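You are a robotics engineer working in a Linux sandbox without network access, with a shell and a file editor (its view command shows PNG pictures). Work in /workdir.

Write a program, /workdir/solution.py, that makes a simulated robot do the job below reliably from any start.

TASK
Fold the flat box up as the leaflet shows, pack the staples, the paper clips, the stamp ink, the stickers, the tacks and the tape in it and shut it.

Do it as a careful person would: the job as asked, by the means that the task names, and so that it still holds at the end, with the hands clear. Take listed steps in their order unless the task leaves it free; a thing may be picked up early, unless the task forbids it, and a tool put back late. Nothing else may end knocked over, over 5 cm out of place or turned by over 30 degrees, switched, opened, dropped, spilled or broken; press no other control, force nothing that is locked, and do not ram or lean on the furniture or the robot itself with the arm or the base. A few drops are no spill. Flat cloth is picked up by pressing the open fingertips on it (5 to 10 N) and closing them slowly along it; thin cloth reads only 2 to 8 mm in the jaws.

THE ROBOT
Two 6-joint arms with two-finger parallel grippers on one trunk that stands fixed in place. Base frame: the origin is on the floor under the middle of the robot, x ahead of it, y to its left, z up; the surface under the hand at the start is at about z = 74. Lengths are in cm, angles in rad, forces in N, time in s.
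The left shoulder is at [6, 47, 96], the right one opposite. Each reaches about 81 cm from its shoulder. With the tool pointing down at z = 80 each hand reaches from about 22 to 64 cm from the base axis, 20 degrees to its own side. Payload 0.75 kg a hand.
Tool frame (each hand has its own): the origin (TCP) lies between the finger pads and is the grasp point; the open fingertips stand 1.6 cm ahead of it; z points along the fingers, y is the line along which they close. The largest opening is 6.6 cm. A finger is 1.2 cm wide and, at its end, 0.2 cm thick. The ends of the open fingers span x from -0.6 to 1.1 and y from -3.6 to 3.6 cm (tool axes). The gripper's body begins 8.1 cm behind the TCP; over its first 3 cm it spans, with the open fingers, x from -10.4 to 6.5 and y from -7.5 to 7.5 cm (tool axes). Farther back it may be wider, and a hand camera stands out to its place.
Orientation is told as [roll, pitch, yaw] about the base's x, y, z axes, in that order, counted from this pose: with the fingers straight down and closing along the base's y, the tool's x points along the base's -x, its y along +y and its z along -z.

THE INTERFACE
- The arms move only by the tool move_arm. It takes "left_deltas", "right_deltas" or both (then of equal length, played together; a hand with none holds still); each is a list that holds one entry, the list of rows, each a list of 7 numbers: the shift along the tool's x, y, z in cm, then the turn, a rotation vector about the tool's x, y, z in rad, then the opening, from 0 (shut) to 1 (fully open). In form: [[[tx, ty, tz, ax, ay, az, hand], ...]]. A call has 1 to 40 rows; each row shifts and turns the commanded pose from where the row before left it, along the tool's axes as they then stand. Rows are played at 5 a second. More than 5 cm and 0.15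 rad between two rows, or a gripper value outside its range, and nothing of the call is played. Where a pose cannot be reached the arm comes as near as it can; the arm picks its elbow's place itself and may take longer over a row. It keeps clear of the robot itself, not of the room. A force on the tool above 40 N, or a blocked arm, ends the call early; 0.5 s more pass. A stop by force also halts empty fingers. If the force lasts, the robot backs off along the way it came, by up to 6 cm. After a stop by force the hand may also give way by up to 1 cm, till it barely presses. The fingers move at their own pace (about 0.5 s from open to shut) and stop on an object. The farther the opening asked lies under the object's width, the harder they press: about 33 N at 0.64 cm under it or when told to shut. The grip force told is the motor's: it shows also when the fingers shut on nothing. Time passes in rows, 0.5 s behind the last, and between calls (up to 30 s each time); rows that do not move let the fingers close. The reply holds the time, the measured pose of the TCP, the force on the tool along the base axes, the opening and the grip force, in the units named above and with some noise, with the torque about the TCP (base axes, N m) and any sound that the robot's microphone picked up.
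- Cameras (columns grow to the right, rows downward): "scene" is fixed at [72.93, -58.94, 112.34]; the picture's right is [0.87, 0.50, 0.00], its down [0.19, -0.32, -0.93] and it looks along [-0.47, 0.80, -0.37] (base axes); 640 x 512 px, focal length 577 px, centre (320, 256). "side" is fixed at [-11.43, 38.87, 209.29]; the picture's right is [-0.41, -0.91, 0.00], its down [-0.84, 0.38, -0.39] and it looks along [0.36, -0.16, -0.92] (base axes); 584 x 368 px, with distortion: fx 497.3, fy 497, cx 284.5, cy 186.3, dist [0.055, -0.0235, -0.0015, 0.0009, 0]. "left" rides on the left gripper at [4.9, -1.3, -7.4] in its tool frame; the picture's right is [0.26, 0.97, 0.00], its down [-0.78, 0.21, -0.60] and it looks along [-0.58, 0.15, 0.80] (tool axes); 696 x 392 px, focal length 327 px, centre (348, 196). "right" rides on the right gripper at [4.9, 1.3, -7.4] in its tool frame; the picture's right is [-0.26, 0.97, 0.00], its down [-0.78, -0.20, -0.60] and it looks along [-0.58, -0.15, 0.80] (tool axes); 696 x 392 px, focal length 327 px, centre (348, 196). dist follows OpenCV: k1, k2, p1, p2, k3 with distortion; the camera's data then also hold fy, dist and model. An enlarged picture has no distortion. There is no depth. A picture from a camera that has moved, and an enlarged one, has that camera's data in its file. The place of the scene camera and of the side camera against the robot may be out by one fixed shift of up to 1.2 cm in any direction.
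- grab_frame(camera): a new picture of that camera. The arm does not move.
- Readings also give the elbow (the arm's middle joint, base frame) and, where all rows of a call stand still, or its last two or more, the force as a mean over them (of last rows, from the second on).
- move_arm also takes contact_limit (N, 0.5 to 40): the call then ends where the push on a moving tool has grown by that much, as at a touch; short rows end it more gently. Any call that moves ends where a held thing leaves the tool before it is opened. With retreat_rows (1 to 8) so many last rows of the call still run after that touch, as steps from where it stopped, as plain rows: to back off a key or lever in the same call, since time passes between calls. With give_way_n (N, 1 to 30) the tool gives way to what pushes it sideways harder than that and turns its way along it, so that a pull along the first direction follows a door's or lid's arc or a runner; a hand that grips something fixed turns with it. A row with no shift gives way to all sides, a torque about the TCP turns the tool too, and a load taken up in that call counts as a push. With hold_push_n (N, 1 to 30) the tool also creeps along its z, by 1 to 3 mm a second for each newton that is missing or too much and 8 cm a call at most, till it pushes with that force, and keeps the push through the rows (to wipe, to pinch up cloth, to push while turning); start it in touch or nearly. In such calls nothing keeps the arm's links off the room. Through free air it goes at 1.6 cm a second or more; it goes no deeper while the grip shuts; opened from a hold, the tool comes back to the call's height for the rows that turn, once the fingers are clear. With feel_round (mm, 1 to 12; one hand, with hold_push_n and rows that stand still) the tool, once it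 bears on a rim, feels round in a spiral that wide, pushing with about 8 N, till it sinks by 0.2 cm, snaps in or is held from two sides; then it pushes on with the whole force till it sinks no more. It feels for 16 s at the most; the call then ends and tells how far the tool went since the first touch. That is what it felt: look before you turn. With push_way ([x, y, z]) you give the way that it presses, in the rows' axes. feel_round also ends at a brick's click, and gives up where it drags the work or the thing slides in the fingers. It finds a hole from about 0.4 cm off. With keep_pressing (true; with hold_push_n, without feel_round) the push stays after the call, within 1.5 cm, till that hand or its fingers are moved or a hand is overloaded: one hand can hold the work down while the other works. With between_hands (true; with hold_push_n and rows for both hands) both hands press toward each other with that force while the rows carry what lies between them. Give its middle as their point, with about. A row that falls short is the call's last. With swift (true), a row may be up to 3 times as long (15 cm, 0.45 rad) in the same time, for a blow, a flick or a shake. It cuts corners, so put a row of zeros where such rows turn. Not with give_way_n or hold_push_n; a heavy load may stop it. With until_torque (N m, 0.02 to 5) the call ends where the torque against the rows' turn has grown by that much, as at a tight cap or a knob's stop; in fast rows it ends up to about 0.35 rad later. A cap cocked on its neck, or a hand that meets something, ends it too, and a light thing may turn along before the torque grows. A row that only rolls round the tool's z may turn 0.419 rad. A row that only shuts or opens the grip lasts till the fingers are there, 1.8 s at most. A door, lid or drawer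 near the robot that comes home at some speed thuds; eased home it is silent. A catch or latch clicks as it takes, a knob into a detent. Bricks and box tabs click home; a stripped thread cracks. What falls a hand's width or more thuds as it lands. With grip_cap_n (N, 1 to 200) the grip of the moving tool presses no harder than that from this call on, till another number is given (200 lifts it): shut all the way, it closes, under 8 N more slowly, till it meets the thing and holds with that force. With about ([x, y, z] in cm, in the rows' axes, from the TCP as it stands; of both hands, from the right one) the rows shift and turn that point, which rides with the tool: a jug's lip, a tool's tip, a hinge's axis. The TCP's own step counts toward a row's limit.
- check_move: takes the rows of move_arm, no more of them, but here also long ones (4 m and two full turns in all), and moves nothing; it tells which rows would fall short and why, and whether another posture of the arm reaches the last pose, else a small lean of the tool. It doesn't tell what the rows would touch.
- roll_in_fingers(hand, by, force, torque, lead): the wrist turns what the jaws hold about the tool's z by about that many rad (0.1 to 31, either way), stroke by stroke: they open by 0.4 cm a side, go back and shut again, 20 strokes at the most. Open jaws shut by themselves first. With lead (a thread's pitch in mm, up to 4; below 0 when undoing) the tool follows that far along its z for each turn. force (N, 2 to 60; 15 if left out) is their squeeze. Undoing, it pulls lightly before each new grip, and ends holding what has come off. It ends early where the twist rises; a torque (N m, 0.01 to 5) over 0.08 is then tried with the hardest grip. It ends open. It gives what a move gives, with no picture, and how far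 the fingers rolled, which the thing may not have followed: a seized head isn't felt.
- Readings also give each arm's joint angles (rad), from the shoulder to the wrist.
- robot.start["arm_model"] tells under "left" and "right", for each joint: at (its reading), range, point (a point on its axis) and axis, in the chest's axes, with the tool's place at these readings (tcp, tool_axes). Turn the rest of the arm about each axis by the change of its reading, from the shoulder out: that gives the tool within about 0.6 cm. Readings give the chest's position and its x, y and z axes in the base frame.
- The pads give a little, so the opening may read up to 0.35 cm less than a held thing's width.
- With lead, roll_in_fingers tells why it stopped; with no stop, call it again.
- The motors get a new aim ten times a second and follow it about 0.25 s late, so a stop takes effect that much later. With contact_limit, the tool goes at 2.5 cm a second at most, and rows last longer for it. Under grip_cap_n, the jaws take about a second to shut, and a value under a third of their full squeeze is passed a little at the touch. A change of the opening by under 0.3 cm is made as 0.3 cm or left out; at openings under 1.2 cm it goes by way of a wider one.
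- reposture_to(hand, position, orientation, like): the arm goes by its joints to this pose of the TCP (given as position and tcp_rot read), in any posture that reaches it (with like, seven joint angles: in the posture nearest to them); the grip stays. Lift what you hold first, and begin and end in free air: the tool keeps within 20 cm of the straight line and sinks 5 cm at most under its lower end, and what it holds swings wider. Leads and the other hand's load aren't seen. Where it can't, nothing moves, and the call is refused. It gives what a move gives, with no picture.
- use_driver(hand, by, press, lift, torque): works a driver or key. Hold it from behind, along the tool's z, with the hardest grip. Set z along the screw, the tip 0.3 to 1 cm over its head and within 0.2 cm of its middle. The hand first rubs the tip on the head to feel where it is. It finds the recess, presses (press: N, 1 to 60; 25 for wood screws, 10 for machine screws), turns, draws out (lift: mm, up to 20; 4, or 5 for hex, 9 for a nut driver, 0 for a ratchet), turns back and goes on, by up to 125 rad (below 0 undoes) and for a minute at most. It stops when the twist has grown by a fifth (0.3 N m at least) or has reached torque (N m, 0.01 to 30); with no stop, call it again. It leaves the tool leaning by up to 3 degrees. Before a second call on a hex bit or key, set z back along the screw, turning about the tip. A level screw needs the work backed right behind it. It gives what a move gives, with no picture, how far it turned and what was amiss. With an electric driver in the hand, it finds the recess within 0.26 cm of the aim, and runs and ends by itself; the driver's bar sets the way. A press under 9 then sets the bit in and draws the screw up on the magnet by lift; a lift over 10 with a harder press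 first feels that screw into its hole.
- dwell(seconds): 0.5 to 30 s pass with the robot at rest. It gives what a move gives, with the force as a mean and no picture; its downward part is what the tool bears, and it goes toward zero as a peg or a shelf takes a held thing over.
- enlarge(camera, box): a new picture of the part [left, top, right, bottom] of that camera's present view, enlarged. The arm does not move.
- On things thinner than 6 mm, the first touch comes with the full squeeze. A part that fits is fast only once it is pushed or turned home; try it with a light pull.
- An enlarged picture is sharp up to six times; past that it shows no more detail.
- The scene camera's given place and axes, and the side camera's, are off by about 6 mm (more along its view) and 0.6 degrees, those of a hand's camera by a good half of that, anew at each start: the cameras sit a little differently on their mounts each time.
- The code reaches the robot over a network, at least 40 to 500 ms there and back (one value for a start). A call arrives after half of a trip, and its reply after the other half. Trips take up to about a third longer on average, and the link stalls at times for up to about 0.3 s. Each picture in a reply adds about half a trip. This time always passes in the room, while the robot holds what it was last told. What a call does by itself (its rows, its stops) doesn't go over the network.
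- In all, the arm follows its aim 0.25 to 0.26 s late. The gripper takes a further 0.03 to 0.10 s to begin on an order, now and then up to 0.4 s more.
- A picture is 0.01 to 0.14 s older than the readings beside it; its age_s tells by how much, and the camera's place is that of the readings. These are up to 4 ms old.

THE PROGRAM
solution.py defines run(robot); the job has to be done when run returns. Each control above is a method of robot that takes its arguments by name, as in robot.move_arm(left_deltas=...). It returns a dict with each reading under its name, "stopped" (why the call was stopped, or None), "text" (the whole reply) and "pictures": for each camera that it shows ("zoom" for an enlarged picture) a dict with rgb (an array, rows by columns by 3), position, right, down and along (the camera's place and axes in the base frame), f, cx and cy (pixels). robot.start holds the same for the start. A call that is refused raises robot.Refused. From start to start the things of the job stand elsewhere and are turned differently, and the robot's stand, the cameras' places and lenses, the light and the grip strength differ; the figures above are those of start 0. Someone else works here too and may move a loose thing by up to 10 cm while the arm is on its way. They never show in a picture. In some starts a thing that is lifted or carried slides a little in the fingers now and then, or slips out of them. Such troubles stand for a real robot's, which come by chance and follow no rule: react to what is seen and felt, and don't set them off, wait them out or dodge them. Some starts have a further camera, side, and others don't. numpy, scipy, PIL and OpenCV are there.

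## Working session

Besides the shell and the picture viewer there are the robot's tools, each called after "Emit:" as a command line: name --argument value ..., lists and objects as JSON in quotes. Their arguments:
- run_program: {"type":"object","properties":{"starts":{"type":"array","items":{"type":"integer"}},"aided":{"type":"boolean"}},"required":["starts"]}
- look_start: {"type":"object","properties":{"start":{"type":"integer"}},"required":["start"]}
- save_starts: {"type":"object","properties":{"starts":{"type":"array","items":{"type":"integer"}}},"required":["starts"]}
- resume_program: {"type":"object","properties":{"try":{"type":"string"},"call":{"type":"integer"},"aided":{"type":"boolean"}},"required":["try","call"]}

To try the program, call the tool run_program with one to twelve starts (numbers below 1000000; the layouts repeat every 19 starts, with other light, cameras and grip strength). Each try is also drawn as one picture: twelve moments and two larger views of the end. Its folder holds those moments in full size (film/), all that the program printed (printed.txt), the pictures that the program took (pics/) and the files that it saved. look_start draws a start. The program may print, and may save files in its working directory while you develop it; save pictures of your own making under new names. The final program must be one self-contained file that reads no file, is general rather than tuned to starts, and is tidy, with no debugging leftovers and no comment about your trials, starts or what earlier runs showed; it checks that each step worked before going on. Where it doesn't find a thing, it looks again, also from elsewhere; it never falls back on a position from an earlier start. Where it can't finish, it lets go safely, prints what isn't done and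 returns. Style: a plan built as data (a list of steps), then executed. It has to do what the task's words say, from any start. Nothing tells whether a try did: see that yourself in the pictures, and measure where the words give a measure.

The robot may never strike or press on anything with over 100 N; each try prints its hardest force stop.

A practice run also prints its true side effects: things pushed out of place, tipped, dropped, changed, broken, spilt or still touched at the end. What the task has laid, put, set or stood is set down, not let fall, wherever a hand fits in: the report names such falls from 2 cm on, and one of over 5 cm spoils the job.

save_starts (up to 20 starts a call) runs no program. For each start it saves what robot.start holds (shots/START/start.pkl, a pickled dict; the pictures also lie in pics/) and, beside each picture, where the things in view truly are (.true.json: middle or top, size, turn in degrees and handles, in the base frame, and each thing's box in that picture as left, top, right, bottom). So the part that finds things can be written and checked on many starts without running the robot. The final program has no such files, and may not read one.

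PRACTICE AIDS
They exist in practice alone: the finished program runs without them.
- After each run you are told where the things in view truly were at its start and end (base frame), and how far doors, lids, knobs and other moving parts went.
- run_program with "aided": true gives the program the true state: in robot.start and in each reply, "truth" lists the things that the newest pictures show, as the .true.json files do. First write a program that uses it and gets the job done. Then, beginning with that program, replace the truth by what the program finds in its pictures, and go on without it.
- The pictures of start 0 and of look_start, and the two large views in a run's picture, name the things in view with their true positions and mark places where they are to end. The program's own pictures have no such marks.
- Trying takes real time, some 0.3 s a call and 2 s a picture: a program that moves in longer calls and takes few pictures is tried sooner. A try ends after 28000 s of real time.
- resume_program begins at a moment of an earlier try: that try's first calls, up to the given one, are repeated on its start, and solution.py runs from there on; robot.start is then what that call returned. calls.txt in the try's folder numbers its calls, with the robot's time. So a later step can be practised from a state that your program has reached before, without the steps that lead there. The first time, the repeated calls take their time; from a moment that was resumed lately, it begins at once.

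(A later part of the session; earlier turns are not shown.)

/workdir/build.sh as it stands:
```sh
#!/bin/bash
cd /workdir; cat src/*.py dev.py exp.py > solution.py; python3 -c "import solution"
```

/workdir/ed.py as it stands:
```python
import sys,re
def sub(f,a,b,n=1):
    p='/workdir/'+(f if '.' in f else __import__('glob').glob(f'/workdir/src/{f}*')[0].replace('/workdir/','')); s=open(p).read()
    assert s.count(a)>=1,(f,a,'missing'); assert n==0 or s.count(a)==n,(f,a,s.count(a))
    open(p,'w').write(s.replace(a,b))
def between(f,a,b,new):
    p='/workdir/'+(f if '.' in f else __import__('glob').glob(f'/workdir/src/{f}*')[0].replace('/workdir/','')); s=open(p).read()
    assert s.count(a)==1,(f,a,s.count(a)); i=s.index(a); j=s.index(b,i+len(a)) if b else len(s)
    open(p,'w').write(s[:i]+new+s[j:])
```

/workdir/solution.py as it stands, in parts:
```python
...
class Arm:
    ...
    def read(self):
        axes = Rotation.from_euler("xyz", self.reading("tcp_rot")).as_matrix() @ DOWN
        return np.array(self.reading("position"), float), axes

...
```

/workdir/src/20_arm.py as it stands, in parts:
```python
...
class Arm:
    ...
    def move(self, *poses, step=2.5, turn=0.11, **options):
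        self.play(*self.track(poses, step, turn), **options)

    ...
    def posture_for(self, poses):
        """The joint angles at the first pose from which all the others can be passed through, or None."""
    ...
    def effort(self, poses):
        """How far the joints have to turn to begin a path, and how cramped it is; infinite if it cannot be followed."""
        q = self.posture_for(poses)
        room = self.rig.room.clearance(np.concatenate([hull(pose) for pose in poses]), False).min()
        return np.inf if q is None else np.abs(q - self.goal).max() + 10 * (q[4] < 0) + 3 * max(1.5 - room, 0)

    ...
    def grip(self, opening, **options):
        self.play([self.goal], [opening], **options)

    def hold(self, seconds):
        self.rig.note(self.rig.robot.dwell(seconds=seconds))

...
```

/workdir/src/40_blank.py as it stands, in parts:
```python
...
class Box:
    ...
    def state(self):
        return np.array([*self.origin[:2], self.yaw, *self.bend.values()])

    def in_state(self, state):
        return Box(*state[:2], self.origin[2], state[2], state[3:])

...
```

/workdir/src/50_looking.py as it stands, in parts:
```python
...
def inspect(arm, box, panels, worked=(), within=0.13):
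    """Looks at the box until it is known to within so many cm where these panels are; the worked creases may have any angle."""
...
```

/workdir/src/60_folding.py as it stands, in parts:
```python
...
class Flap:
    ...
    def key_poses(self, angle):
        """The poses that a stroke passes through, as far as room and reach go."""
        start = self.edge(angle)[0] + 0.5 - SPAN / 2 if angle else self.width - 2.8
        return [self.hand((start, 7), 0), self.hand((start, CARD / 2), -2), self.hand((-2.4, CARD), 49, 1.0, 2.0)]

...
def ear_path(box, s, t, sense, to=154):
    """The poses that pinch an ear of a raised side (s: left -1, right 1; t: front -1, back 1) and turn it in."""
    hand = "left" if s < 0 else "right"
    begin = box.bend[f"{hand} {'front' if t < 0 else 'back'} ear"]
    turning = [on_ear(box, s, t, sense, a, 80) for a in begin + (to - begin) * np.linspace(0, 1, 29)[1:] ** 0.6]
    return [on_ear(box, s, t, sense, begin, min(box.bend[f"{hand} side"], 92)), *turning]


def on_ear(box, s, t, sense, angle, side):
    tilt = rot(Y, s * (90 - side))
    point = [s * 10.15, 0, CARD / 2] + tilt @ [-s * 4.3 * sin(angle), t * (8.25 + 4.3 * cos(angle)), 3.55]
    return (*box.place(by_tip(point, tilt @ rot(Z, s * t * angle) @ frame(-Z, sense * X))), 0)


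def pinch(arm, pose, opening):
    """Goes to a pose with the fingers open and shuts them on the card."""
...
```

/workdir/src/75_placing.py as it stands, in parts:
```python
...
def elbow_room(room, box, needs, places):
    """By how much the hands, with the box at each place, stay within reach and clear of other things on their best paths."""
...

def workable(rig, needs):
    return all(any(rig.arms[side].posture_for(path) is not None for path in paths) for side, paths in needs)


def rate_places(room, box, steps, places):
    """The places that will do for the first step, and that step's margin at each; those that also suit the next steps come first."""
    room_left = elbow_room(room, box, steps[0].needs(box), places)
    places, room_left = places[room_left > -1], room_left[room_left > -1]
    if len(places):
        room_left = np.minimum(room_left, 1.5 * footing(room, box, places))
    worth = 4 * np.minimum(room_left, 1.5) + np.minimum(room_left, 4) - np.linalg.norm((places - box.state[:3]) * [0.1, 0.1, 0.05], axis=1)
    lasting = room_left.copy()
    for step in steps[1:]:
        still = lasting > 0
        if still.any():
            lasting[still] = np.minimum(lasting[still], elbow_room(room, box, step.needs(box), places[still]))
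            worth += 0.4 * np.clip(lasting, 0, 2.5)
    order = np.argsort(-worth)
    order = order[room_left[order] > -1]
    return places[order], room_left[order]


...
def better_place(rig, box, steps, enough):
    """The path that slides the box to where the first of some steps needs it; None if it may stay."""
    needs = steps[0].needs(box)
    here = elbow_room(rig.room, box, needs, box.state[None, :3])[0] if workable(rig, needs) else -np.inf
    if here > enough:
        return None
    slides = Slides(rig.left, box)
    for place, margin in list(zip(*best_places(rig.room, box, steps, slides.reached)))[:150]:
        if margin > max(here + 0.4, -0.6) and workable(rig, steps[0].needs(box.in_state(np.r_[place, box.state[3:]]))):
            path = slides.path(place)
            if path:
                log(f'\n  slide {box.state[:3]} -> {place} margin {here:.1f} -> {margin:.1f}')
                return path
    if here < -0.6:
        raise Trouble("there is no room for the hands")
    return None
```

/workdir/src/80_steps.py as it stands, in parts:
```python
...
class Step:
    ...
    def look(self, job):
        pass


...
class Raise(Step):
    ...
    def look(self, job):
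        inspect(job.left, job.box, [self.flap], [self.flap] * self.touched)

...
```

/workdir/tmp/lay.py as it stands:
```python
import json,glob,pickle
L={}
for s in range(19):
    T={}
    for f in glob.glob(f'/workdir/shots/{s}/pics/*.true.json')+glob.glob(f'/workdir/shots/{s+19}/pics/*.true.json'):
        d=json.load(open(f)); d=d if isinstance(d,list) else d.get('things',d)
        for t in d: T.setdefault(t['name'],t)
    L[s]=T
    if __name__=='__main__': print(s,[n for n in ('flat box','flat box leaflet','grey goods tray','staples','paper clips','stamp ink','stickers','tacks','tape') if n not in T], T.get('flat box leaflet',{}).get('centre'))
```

```bash
cd /workdir && cat > e_.py <<'E'
from ed import *
between('60','def ear_path(','def on_ear(','''def ear_paths(box, s, t, sense, to=154):
    """The poses that pinch an ear of a raised side (s: left -1, right 1; t: front -1, back 1) and turn it in, and those that let it come back."""
    hand = "left" if s < 0 else "right"
    begin, side = box.bend[f"{hand} {'front' if t < 0 else 'back'} ear"], np.clip(box.bend[f"{hand} side"], 78, 92)
    turning = [on_ear(box, s, t, sense, a, 80) for a in begin + (to - begin) * np.linspace(0, 1, 29)[1:] ** 0.6]
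    back = [on_ear(box, s, t, sense, a, 80) for a in np.linspace(to, 90, 7)[1:]]
    return [on_ear(box, s, t, sense, begin, side), *turning], [*back, on_ear(box, s, t, sense, 90, 92)]


''')
between('80','''    def needs(self, box):
        upright = box.in_state''','''    def look(self, job):
        inspect(job.left, job.box, [self.ear]''','''    def key_poses(self, box, sense):
        over, back = ear_paths(box, *self.signs, sense)
        return over[::3] + back[-1:]

    def needs(self, box):
        return [("left", [self.key_poses(box, sense) for sense in (1, -1)])]

''')
between('80','''        sense = min((1, -1), key=lambda k: arm.effort(ear_path''','''        arm.grip(3.0)
        box.bend[self.ear] = 86''','''        over, back = ear_paths(box, *self.signs, min((1, -1), key=lambda sense: arm.effort(self.key_poses(box, sense))))
        arm.begin(over, 4.5, box.above)
        pinch(arm, over[0], 4.5)
        box.creased |= {self.ear}
        arm.move(*over[1:], turn=0.147)
        arm.hold(3)
        arm.move(*back, turn=0.147)
''')
E
python3 e_.py && ./build.sh && timeout 580 python3 tmp/sim.py 6 10 14 18 | cut -c1-200; grep -n "ear_path" src/*
```

```text
6: done t=1166 cpu=14 
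   feel how high the box lies: touches 6 
   raise the left side: [34. 30. 19.] -> [43. 44.  1.] m-3.5 -> 3.5 
   raise the front wall: [45. 45.  1.] -> [34. 25.  7.] m-inf -> 1.7 
   roll the inner wall over the ears: [34. 25.  7.] -> [40. 20.  3.] m-0.5 -> 2.3 
   raise the right lid wing: [43. 21.  3.] -> [39. 19.  6.] m-0.6 -> 4.1 stapl:r[32 -1] stapl:l[42 14] paper:l[31 13] stamp:r[34 -1] stamp:l[36 19] stick:r[34 -1] stick:l[42 19] tacks:r[34 -1] tacks:l
   worst {('e right back ear', 'room'): (-0.5, 'l', 13, '[63. 53. 86.]', 'move'), (' right front ear', 'room'): (-0.8, 'l', 13, '[64. 37. 86.]', 'move')}
10: done t=1146 cpu=16 
   feel how high the box lies: touches 5 
   raise the left side: [37. 33.  6.] -> [43. 47.  1.] m-2.3 -> 3.8 
   raise the front wall: [45. 47.  1.] -> [35. 24.  2.] m-inf -> 2.2 
   roll the inner wall over the ears: [35. 24.  2.] -> [39. 20. -0.] m-1.5 -> 2.8 
   raise the right lid wing: [42. 21.  0.] -> [38. 19.  4.] m-0.6 -> 4.3 stapl:r[34 -1] stapl:l[41 14] paper:l[30 13] stamp:r[32 -1] stamp:l[35 20] stick:l[41 19] tacks:r[32 -1] tacks:l[30 19] tape:r[
   stand the back wall up with the lid: [36. 16.  4.] -> [38. 15. 10.] m0.3 -> 3.6
   worst {('e right back ear', 'room'): (-0.4, 'l', 13, '[64. 55. 86.]', 'move'), (' right front ear', 'room'): (-0.7, 'l', 13, '[64. 39. 86.]', 'move')}
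14: done t=1170 cpu=20 
   feel how high the box lies: touches 5 
   raise the right side: [ 27.  29. -18.] -> [31. 29. -9.] m0.6 -> 2.6 
   raise the left side: [30. 29. -9.] -> [ 39.  64. -34.] m-5.2 -> 4.1 
   turn in the left front ear: [ 41.  63. -34.] -> [40. 63. -7.] m0.4 -> 2.4 
   raise the front wall: [40. 64. -7.] -> [32. 24. -0.] m-inf -> 1.2 
   roll the inner wall over the ears: [32. 24.  0.] -> [36. 16.  8.] m-4.5 -> 1.1 
   raise the left lid wing: [36. 17.  8.] -> [ 34.  48. -16.] m-5.0 -> 3.3 stapl:r[29  6] stapl:l[38 41] paper:r[29  6] paper:l[28 44] stamp:r[29  7] stamp:l[34 48] stick:l[40 46] tacks:l[29 50] tape:
   stand the back wall up with the lid: [ 33.  45. -16.] -> [35. 22. 10.] m-inf -> 1.1
   worst {}
18: done t=1170 cpu=16 
   feel how high the box lies: touches 6 
   raise the right side: [47. 18. -6.] -> [43. 39. -3.] m-inf -> 3.8 
   raise the left side: [40. 39. -3.] -> [43. 40. -5.] m0.5 -> 3.5 
   raise the front wall: [46. 41. -5.] -> [45. 15.  6.] m-inf -> 3.8 
   crease the top of the front wall: [45. 15.  6.] -> [41. 23. -6.] m-inf -> 1.9 stapl:r[36  2] stapl:l[46 18] paper:r[36  2] paper:l[35 19] stamp:r[36  2] stamp:l[41 24] stick:r[36  2] stick:l[47 23]
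   worst {}
src/60_folding.py:139:def ear_paths(box, s, t, sense, to=154):
src/80_steps.py:195:        over, back = ear_paths(box, *self.signs, sense)
src/80_steps.py:209:        over, back = ear_paths(box, *self.signs, min((1, -1), key=lambda sense: arm.effort(self.key_poses(box, sense))))
```

```bash
cd /workdir && cat > e_.py <<'E'
from ed import *
between('75','def workable(','def rate_places(','''def true_margin(rig, box, step):
    """The room that a step has with the box where it is, on those of its paths that the joints can follow."""
    needs = [(side, [path for path in paths if rig.arms[side].posture_for(path) is not None]) for side, paths in step.needs(box)]
    return elbow_room(rig.room, box, needs, box.state[None, :3])[0] if all(paths for _, paths in needs) else -np.inf


''')
between('75','''    needs = steps[0].needs(box)
    here =''','''    if here > enough:''','''    here = true_margin(rig, box, steps[0])
''')
sub('75','''        if margin > max(here + 0.4, -0.6) and workable(rig, steps[0].needs(box.in_state(np.r_[place, box.state[3:]]))):
''','''        wanted = max(here + 0.4, min(margin - 0.5, 1.5), -0.6)
        if margin > wanted and true_margin(rig, box.in_state(np.r_[place, box.state[3:]]), steps[0]) > wanted:
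''')
E
python3 e_.py && ./build.sh && timeout 580 python3 tmp/sim.py $(seq 0 18) > tmp/sim_all.txt; grep -v "^   [a-v]" tmp/sim_all.txt | cut -c1-300 | paste - - ; grep TROUBLE tmp/sim_all.txt | cut -c1-250
```

```text
0: done t=1207 cpu=22 	   worst {}
1: done t=1069 cpu=12 	   worst {}
2: done t=1158 cpu=19 	   worst {}
3: done t=1279 cpu=30 	   worst {}
4: done t=1229 cpu=26 	   worst {('e the right side', 'room'): (-0.6, 'l', 23, '[18. 21. 87.]', 'fold>bear>move')}
5: done t=1154 cpu=17 	   worst {}
6: done t=1194 cpu=16 	   worst {}
7: done t=1232 cpu=28 	   worst {}
8: done t=1166 cpu=21 	   worst {}
9: done t=1181 cpu=19 	   worst {}
10: done t=1159 cpu=18 	   worst {}
11: done t=1130 cpu=13 	   worst {}
12: done t=1119 cpu=14 	   worst {}
13: done t=1194 cpu=18 	   worst {}
14: done t=1186 cpu=20 	   worst {}
15: done t=1183 cpu=20 	   worst {}
16: done t=1097 cpu=15 	   worst {}
17: done t=1162 cpu=18 	   worst {('e the right side', 'room'): (-0.6, 'l', 25, '[18. 27. 87.]', 'fold>bear>move')}
18: done t=1170 cpu=15 	   worst {}
```

```bash
cd /workdir; ls; cat exp.py; wc -l src/*.py dev.py; cat build.sh logs.sh; ./build.sh; python3 -c "import ast;ast.parse(open('solution.py').read())"; wc solution.py
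```

```text
build.sh
dev.py
dev_old.py
e_.py
ed.py
exp.py
exp_fold.py
kit.py
last.sh
logs.sh
model.py
pics
runs
shots
solution.py
src
src_bak1
src_bak2
src_bak3
src_bak4
src_bak5
src_bak6
start0
tmp
tools.py
vis0.py
def run(robot):
    dev_run(robot)
   189 src/10_geometry.py
    46 src/15_room.py
   300 src/20_arm.py
    81 src/30_view.py
   108 src/40_blank.py
   143 src/45_matching.py
   169 src/50_looking.py
   289 src/60_folding.py
   207 src/70_goods.py
   163 src/75_placing.py
   564 src/80_steps.py
    70 src/90_run.py
   112 dev.py
  2441 total
#!/bin/bash
cd /workdir; cat src/*.py dev.py exp.py > solution.py; python3 -c "import solution"
#!/bin/bash
# usage: logs.sh N [width] [tail] -> logs of the newest N runs
for d in $(ls -d /workdir/runs/* | tail -${1:-1}); do echo; echo "=== $d  $(tail -1 $d/printed.txt | cut -c1-120)"; cut -c1-${2:-330} $d/log.txt | grep -v '^\s*$' | tail -${3:-200}; done
  2443  14414 118523 solution.py
```

```bash
cd /workdir; cat dev.py; cat src/90_run.py
```

```text
# ---- dev helpers
import types, pickle, time, copy, glob as _glob, traceback
np.set_printoptions(precision=2,suppress=True,linewidth=220)
def log(*a,**k):
    with open('log.txt','a') as f: print(*a,file=f,**k)
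VERBOSE=False; TRUTH={}; LAST={}; KEEP={}
SHORT={'front wall':'FW','wall top':'WT','inner wall':'IW','back wall':'BW','lid':'LID','lid flap':'FLAP','left side':'LS','right side':'RS','left front ear':'LFE','right front ear':'RFE','left back ear':'LBE','right back ear':'RBE','left lid wing':'LW','right lid wing':'RW'}
def truth(r):
    T={t['name']:t for t in r.get('truth') or []}; TRUTH.update(T); return T
def true_state(r):
    T=truth(r); t=TRUTH.get('flat box')
    if not t: return None
    yaw=t['yaw']; ps=[(t2['pivot'],PANELS[n[9:]][1]) for n,t2 in T.items() if n[9:] in ('front wall','back wall','left side','right side')]
    if ps and abs(t['tilt'])<2 and 'flat box' in T:
        yaw+=np.clip(np.mean([(np.degrees(np.arctan2(*(np.array(P[:2])-t['centre'][:2])[::-1])-np.arctan2(p[1],p[0]))-yaw+180)%360-180 for P,p in ps]),-0.5,0.5)
    return np.array([*t['centre'][:2],74.]),yaw
def to_mine(p):
    K=KEEP['T']; return K[0]+K[1]@(np.r_[p[:2],74]-K[2])
def say(tag,arm,box=None):
    r=arm.rig.last; T=truth(r); p,R=arm.pose(); tip=p+R@[TIP_X,0,TIP_Z]
    if box is not None: tip=box.axes.T@(tip-box.origin)
    b=T.get('flat box')
    db=b and box.axes.T@(to_mine(b['centre'])-box.origin)
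    log(f"\n   {tag} {tip[1]:.1f},{tip[2]:.1f} F={arm.reading('contact_force')[1]:.0f},{arm.reading('contact_force')[2]:.0f} o={arm.reading('opening'):.1f}",
        f"db={db[0]:.1f},{db[1]:.1f},{b['tilt']:.0f}" if b and (np.abs(db[:2]).max()>0.35 or b['tilt']>2) else '',' '.join(f"{SHORT[n[9:]]}={t['now']:.0f}" for n,t in T.items() if 'now' in t and abs(t['now']-LAST.get(n,0))>2.9),end=' ')
    for n,t in T.items():
        if 'now' in t and abs(t['now']-LAST.get(n,0))>2.9: LAST[n]=t['now']
def tell(tag,arm,flap):
    E=[flap.finger(arm,w) for w in (1,-1)]; T=truth(arm.rig.last); t=T.get('flat box '+flap.name); b=T.get('flat box'); h=''
    if b: h=f" h={(to_mine(b['centre'])+flap.box.axes@flap.hinge0-flap.box.at(flap.hinge))@flap.box.axes@flap.out:.1f}"
    return f"| {tag} o={arm.reading('opening'):.1f} F={arm.reading('contact_force')[2]:.0f} a={t and round(t['now'])}{h}"+(' STOP' if arm.adrift else '')
def report(job,step):
    D=job.rig.robot; box=job.box; s=f"\n#{D.n} {' '.join(step.name.replace('the ','').replace('turn in ','').replace('raise ','').split()[:3])}/{step.tried}"
    ts=true_state(job.rig.last)
    if box:
        s+=f" {box.origin[0]:.1f},{box.origin[1]:.1f},{box.yaw:.0f}"
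        if ts:
            if 'T' not in KEEP or isinstance(step,FeelHeight) and step.tried: KEEP['T']=(box.origin.copy(),rot(Z,box.yaw-ts[1]),ts[0],box.yaw-ts[1]); s+=f' gauge {box.origin-ts[0]} {box.yaw-ts[1]:.1f}'
            e=box.origin-to_mine(ts[0]); s+=f" err={e[0]:.1f},{e[1]:.1f},{box.yaw-ts[1]-KEEP['T'][3]:.1f}" if np.abs(e[:2]).max()>0.25 or abs(box.yaw-ts[1]-KEEP['T'][3])>1.2 else ''
        own=[getattr(step,k,None) for k in ('flap','ear')]+(['front wall','wall top','inner wall'] if isinstance(step,(RaiseFrontWall,CreaseWallTop)) else ['back wall','lid'] if isinstance(step,(StandLid,ShutLid)) else [])
        now=truth(job.rig.last)
        for n,a in box.bend.items():
            t=now.get('flat box '+n)
            if n in own or (t and abs(t['now']-a)>9 and n not in ('wall top','inner wall')): s+=f" {SHORT[n]}={a:.0f}"+(f"({t['now']:.0f})" if t else '')
        if isinstance(step,Pack) and step.good in job.goods:
            g=job.goods[step.good]; t=now.get(step.good); s+=f" good={np.round(g.place,1)} {g.yaw%180:.0f} {g.size if tuple(g.size)!=GOODS[g.name][0] else ''}"
            if t: s+=f" e={np.round(g.place-to_mine(t['centre']),1)[:2]} {(g.yaw-t['yaw']+90)%180-90:.0f}"
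        if isinstance(step,FindSurroundings) and job.room.tray:
            f,A=job.room.leaflet; s+=f" leaflet {np.round(f[:2],1)} yaw {np.degrees(np.arctan2(-A[0,1],A[1,1])):.1f} lean {np.degrees(np.arcsin(-A[2,0])):.0f}"
            for n in ('flat box leaflet','grey goods tray'):
                if n in TRUTH: s+=f" true {np.round(to_mine(TRUTH[n]['centre'])[:2]-(9.65*rot(Z,TRUTH[n]['yaw']+90)[:2,0] if 'leaf' in n else 0),1)} {TRUTH[n]['yaw']}"
    log(s,end=' ')
    if open('log.txt').read().count('TROUBLE')>7 or job.rig.last['t']>3300: log('ABORT'); raise SystemExit
class Dev:
    """Counts calls."""
    def __init__(s,robot,n=0): s.__dict__.update(r=robot,n=n,states={})
    def __getattr__(s,k):
        f=getattr(s.r,k)
        if k in ('start','Refused'): return f
        def g(**a):
            s.n+=1
            r=f(**a); truth(r)
            for l in r.get('text','').split('\n'):
                if any(w in l.lower() for w in ('heard','out of reach','stopped')): log(f'<<#{s.n} {l.replace("approached as far as the arm can","").split("; the comm")[0].split("(the readings")[0][:130]}>>',end=' ')
            return r
        return g
def snapshot(job,plan,index):
    rig=job.rig; D,last,lens=rig.robot,rig.last,[a.lens for a in (job.left,job.right)]
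    if job.views or job.matches: return
    rig.robot=rig.last=None
    for a in (job.left,job.right):
        for k in ('colour','light','warmth','card'): a.lens.__dict__.pop(k,None)
    views=job.box.views if job.box else ()
    if job.box: job.box.views=()
    D.states[D.n]=_dump((job,plan,index,KEEP,TRUTH)); rig.robot,rig.last=D,last
    if job.box: job.box.views=views
    pickle.dump(D.states,open('states.pkl','wb'))
import io
class _P(pickle.Pickler):
    def persistent_id(s,o): return o.__name__ if isinstance(o,type) and globals().get(o.__name__) is o and o.__module__==Job.__module__ else None
class _U(pickle.Unpickler):
    def persistent_load(s,n): return globals().get(n,Step)
def _dump(o): f=io.BytesIO(); _P(f).dump(o); return f.getvalue()
def load_job(tr,n=None):
    S=pickle.load(open(_glob.glob(f'/workdir/runs/{tr}/states.pkl')[0],'rb')); n=min(S) if n is None else n
    return _U(io.BytesIO(S[n])).load()
def zoom(rig,P,half,cam='scene'):
    v=KEEP.get(cam) or View(rig.robot.grab_frame(camera=cam)['pictures'][cam]); u=v.project(np.array(P,float)); W,H=v.size
    w=half*v.focal/((np.array(P)-v.point)@v.axes[:,2]); h=w*H/W; u=np.clip(u,[w,h],[W-w,H-h])
    rig.robot.enlarge(camera=cam,box=[int(max(0,u[0]-w)),int(max(0,u[1]-h)),int(min(W,u[0]+w)),int(min(H,u[1]+h))])
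def dev_run(robot,resume=None,until=None,at=None):
    if resume:
        job,old,first,K,T=load_job(*resume); KEEP.update(K); TRUTH.update(T); job.rig.robot,job.rig.last=Dev(robot,resume[1]),robot.start
        if isinstance(job.room.table,np.ndarray): job.room.table=types.SimpleNamespace(equations=job.room.table)
        plan=make_plan(); job.__dict__.setdefault('matches',[])
        if not job.box.creased: job.box.creased=frozenset(n for n,a in job.box.bend.items() if a>12)
        for o in old:
            if type(o) is Step: o.name='raise the front wall'
        first=[i for i,p in enumerate(plan) if p.name==old[first].name][[i for i,p in enumerate(old) if p.name==old[first].name].index(first)]
        if at: first=[p.name for p in plan].index(at)
    else: job,plan,first=Job(Dev(robot)),make_plan(),0; truth(robot.start)
    try:
        for index,step in list(enumerate(plan))[first:]:
            snapshot(job,plan,index); log(f' @{job.rig.robot.n}',end=' ')
            if until and until(step): return job
            trouble=carry_out(job,plan[index:])
            if trouble: log('\nFAILED',step.name,trouble); break
        else: log('\nALL DONE')
        job.let_go()
    except SystemExit: pass
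    except Exception: log(traceback.format_exc())
    log('t',job.rig.last['t']); return job
# ---------------------------------------------------------------- the plan

def make_plan():
    return [
        FindBlank(),
        FindSurroundings(),
        FeelHeight(),
        FeelTable(),
        Raise("right side"),
        Raise("left side"),
        TurnEar("left", "front"),
        TurnEar("left", "back"),
        TurnEar("right", "back"),
        TurnEar("right", "front"),
        Raise("inner wall"),
        RaiseFrontWall(),
        CreaseWallTop(),
        RollInnerWall(),
        ClickTabs(),
        Raise("left lid wing"),
        Raise("right lid wing"),
        Raise("lid flap"),
        *[Pack(good) for good in GOODS],
        Raise("left lid wing"),
        Raise("right lid wing"),
        StandLid(),
        ShutLid(),
    ]


def carry_out(job, steps):
    """Tries the first of the steps until it is seen to be done; tells what stands in its way, or None."""
    step, slides, margin, trouble = steps[0], 0, 0.8, "it did not come about"
    while True:
        try:
            step.look(job)
            report(job,step) #dev
            if step.done(job):
                return None
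            if step.tried >= step.tries:
                return trouble
            move = slides < 3 and step.needs(job.box) and better_place(job.rig, job.box, steps, margin)
            if job.box:
                job.box.views = ()
            if move:
                slides += 1
                job.right.park(job.above)
                slide(job.left, job.box, move)
                continue
            step.touched = True
            step.attempt(job)
        except (Trouble, job.rig.robot.Refused) as error:
            trouble, margin = str(error), margin + 1
            log('\n  !! TROUBLE',trouble) #dev
            job.let_go()
            if step.tried >= step.tries:
                return trouble
        step.tried, slides = step.tried + 1, 0


def run(robot):
    job, plan = Job(robot), make_plan()
    for index, step in enumerate(plan):
        trouble = carry_out(job, plan[index:])
        if trouble:
            print(f"Could not {step.name}: {trouble}. Not done: {'; '.join(later.name for later in plan[index:])}.")
            break
    else:
        print("The box is folded, packed and shut.")
    job.let_go()
```

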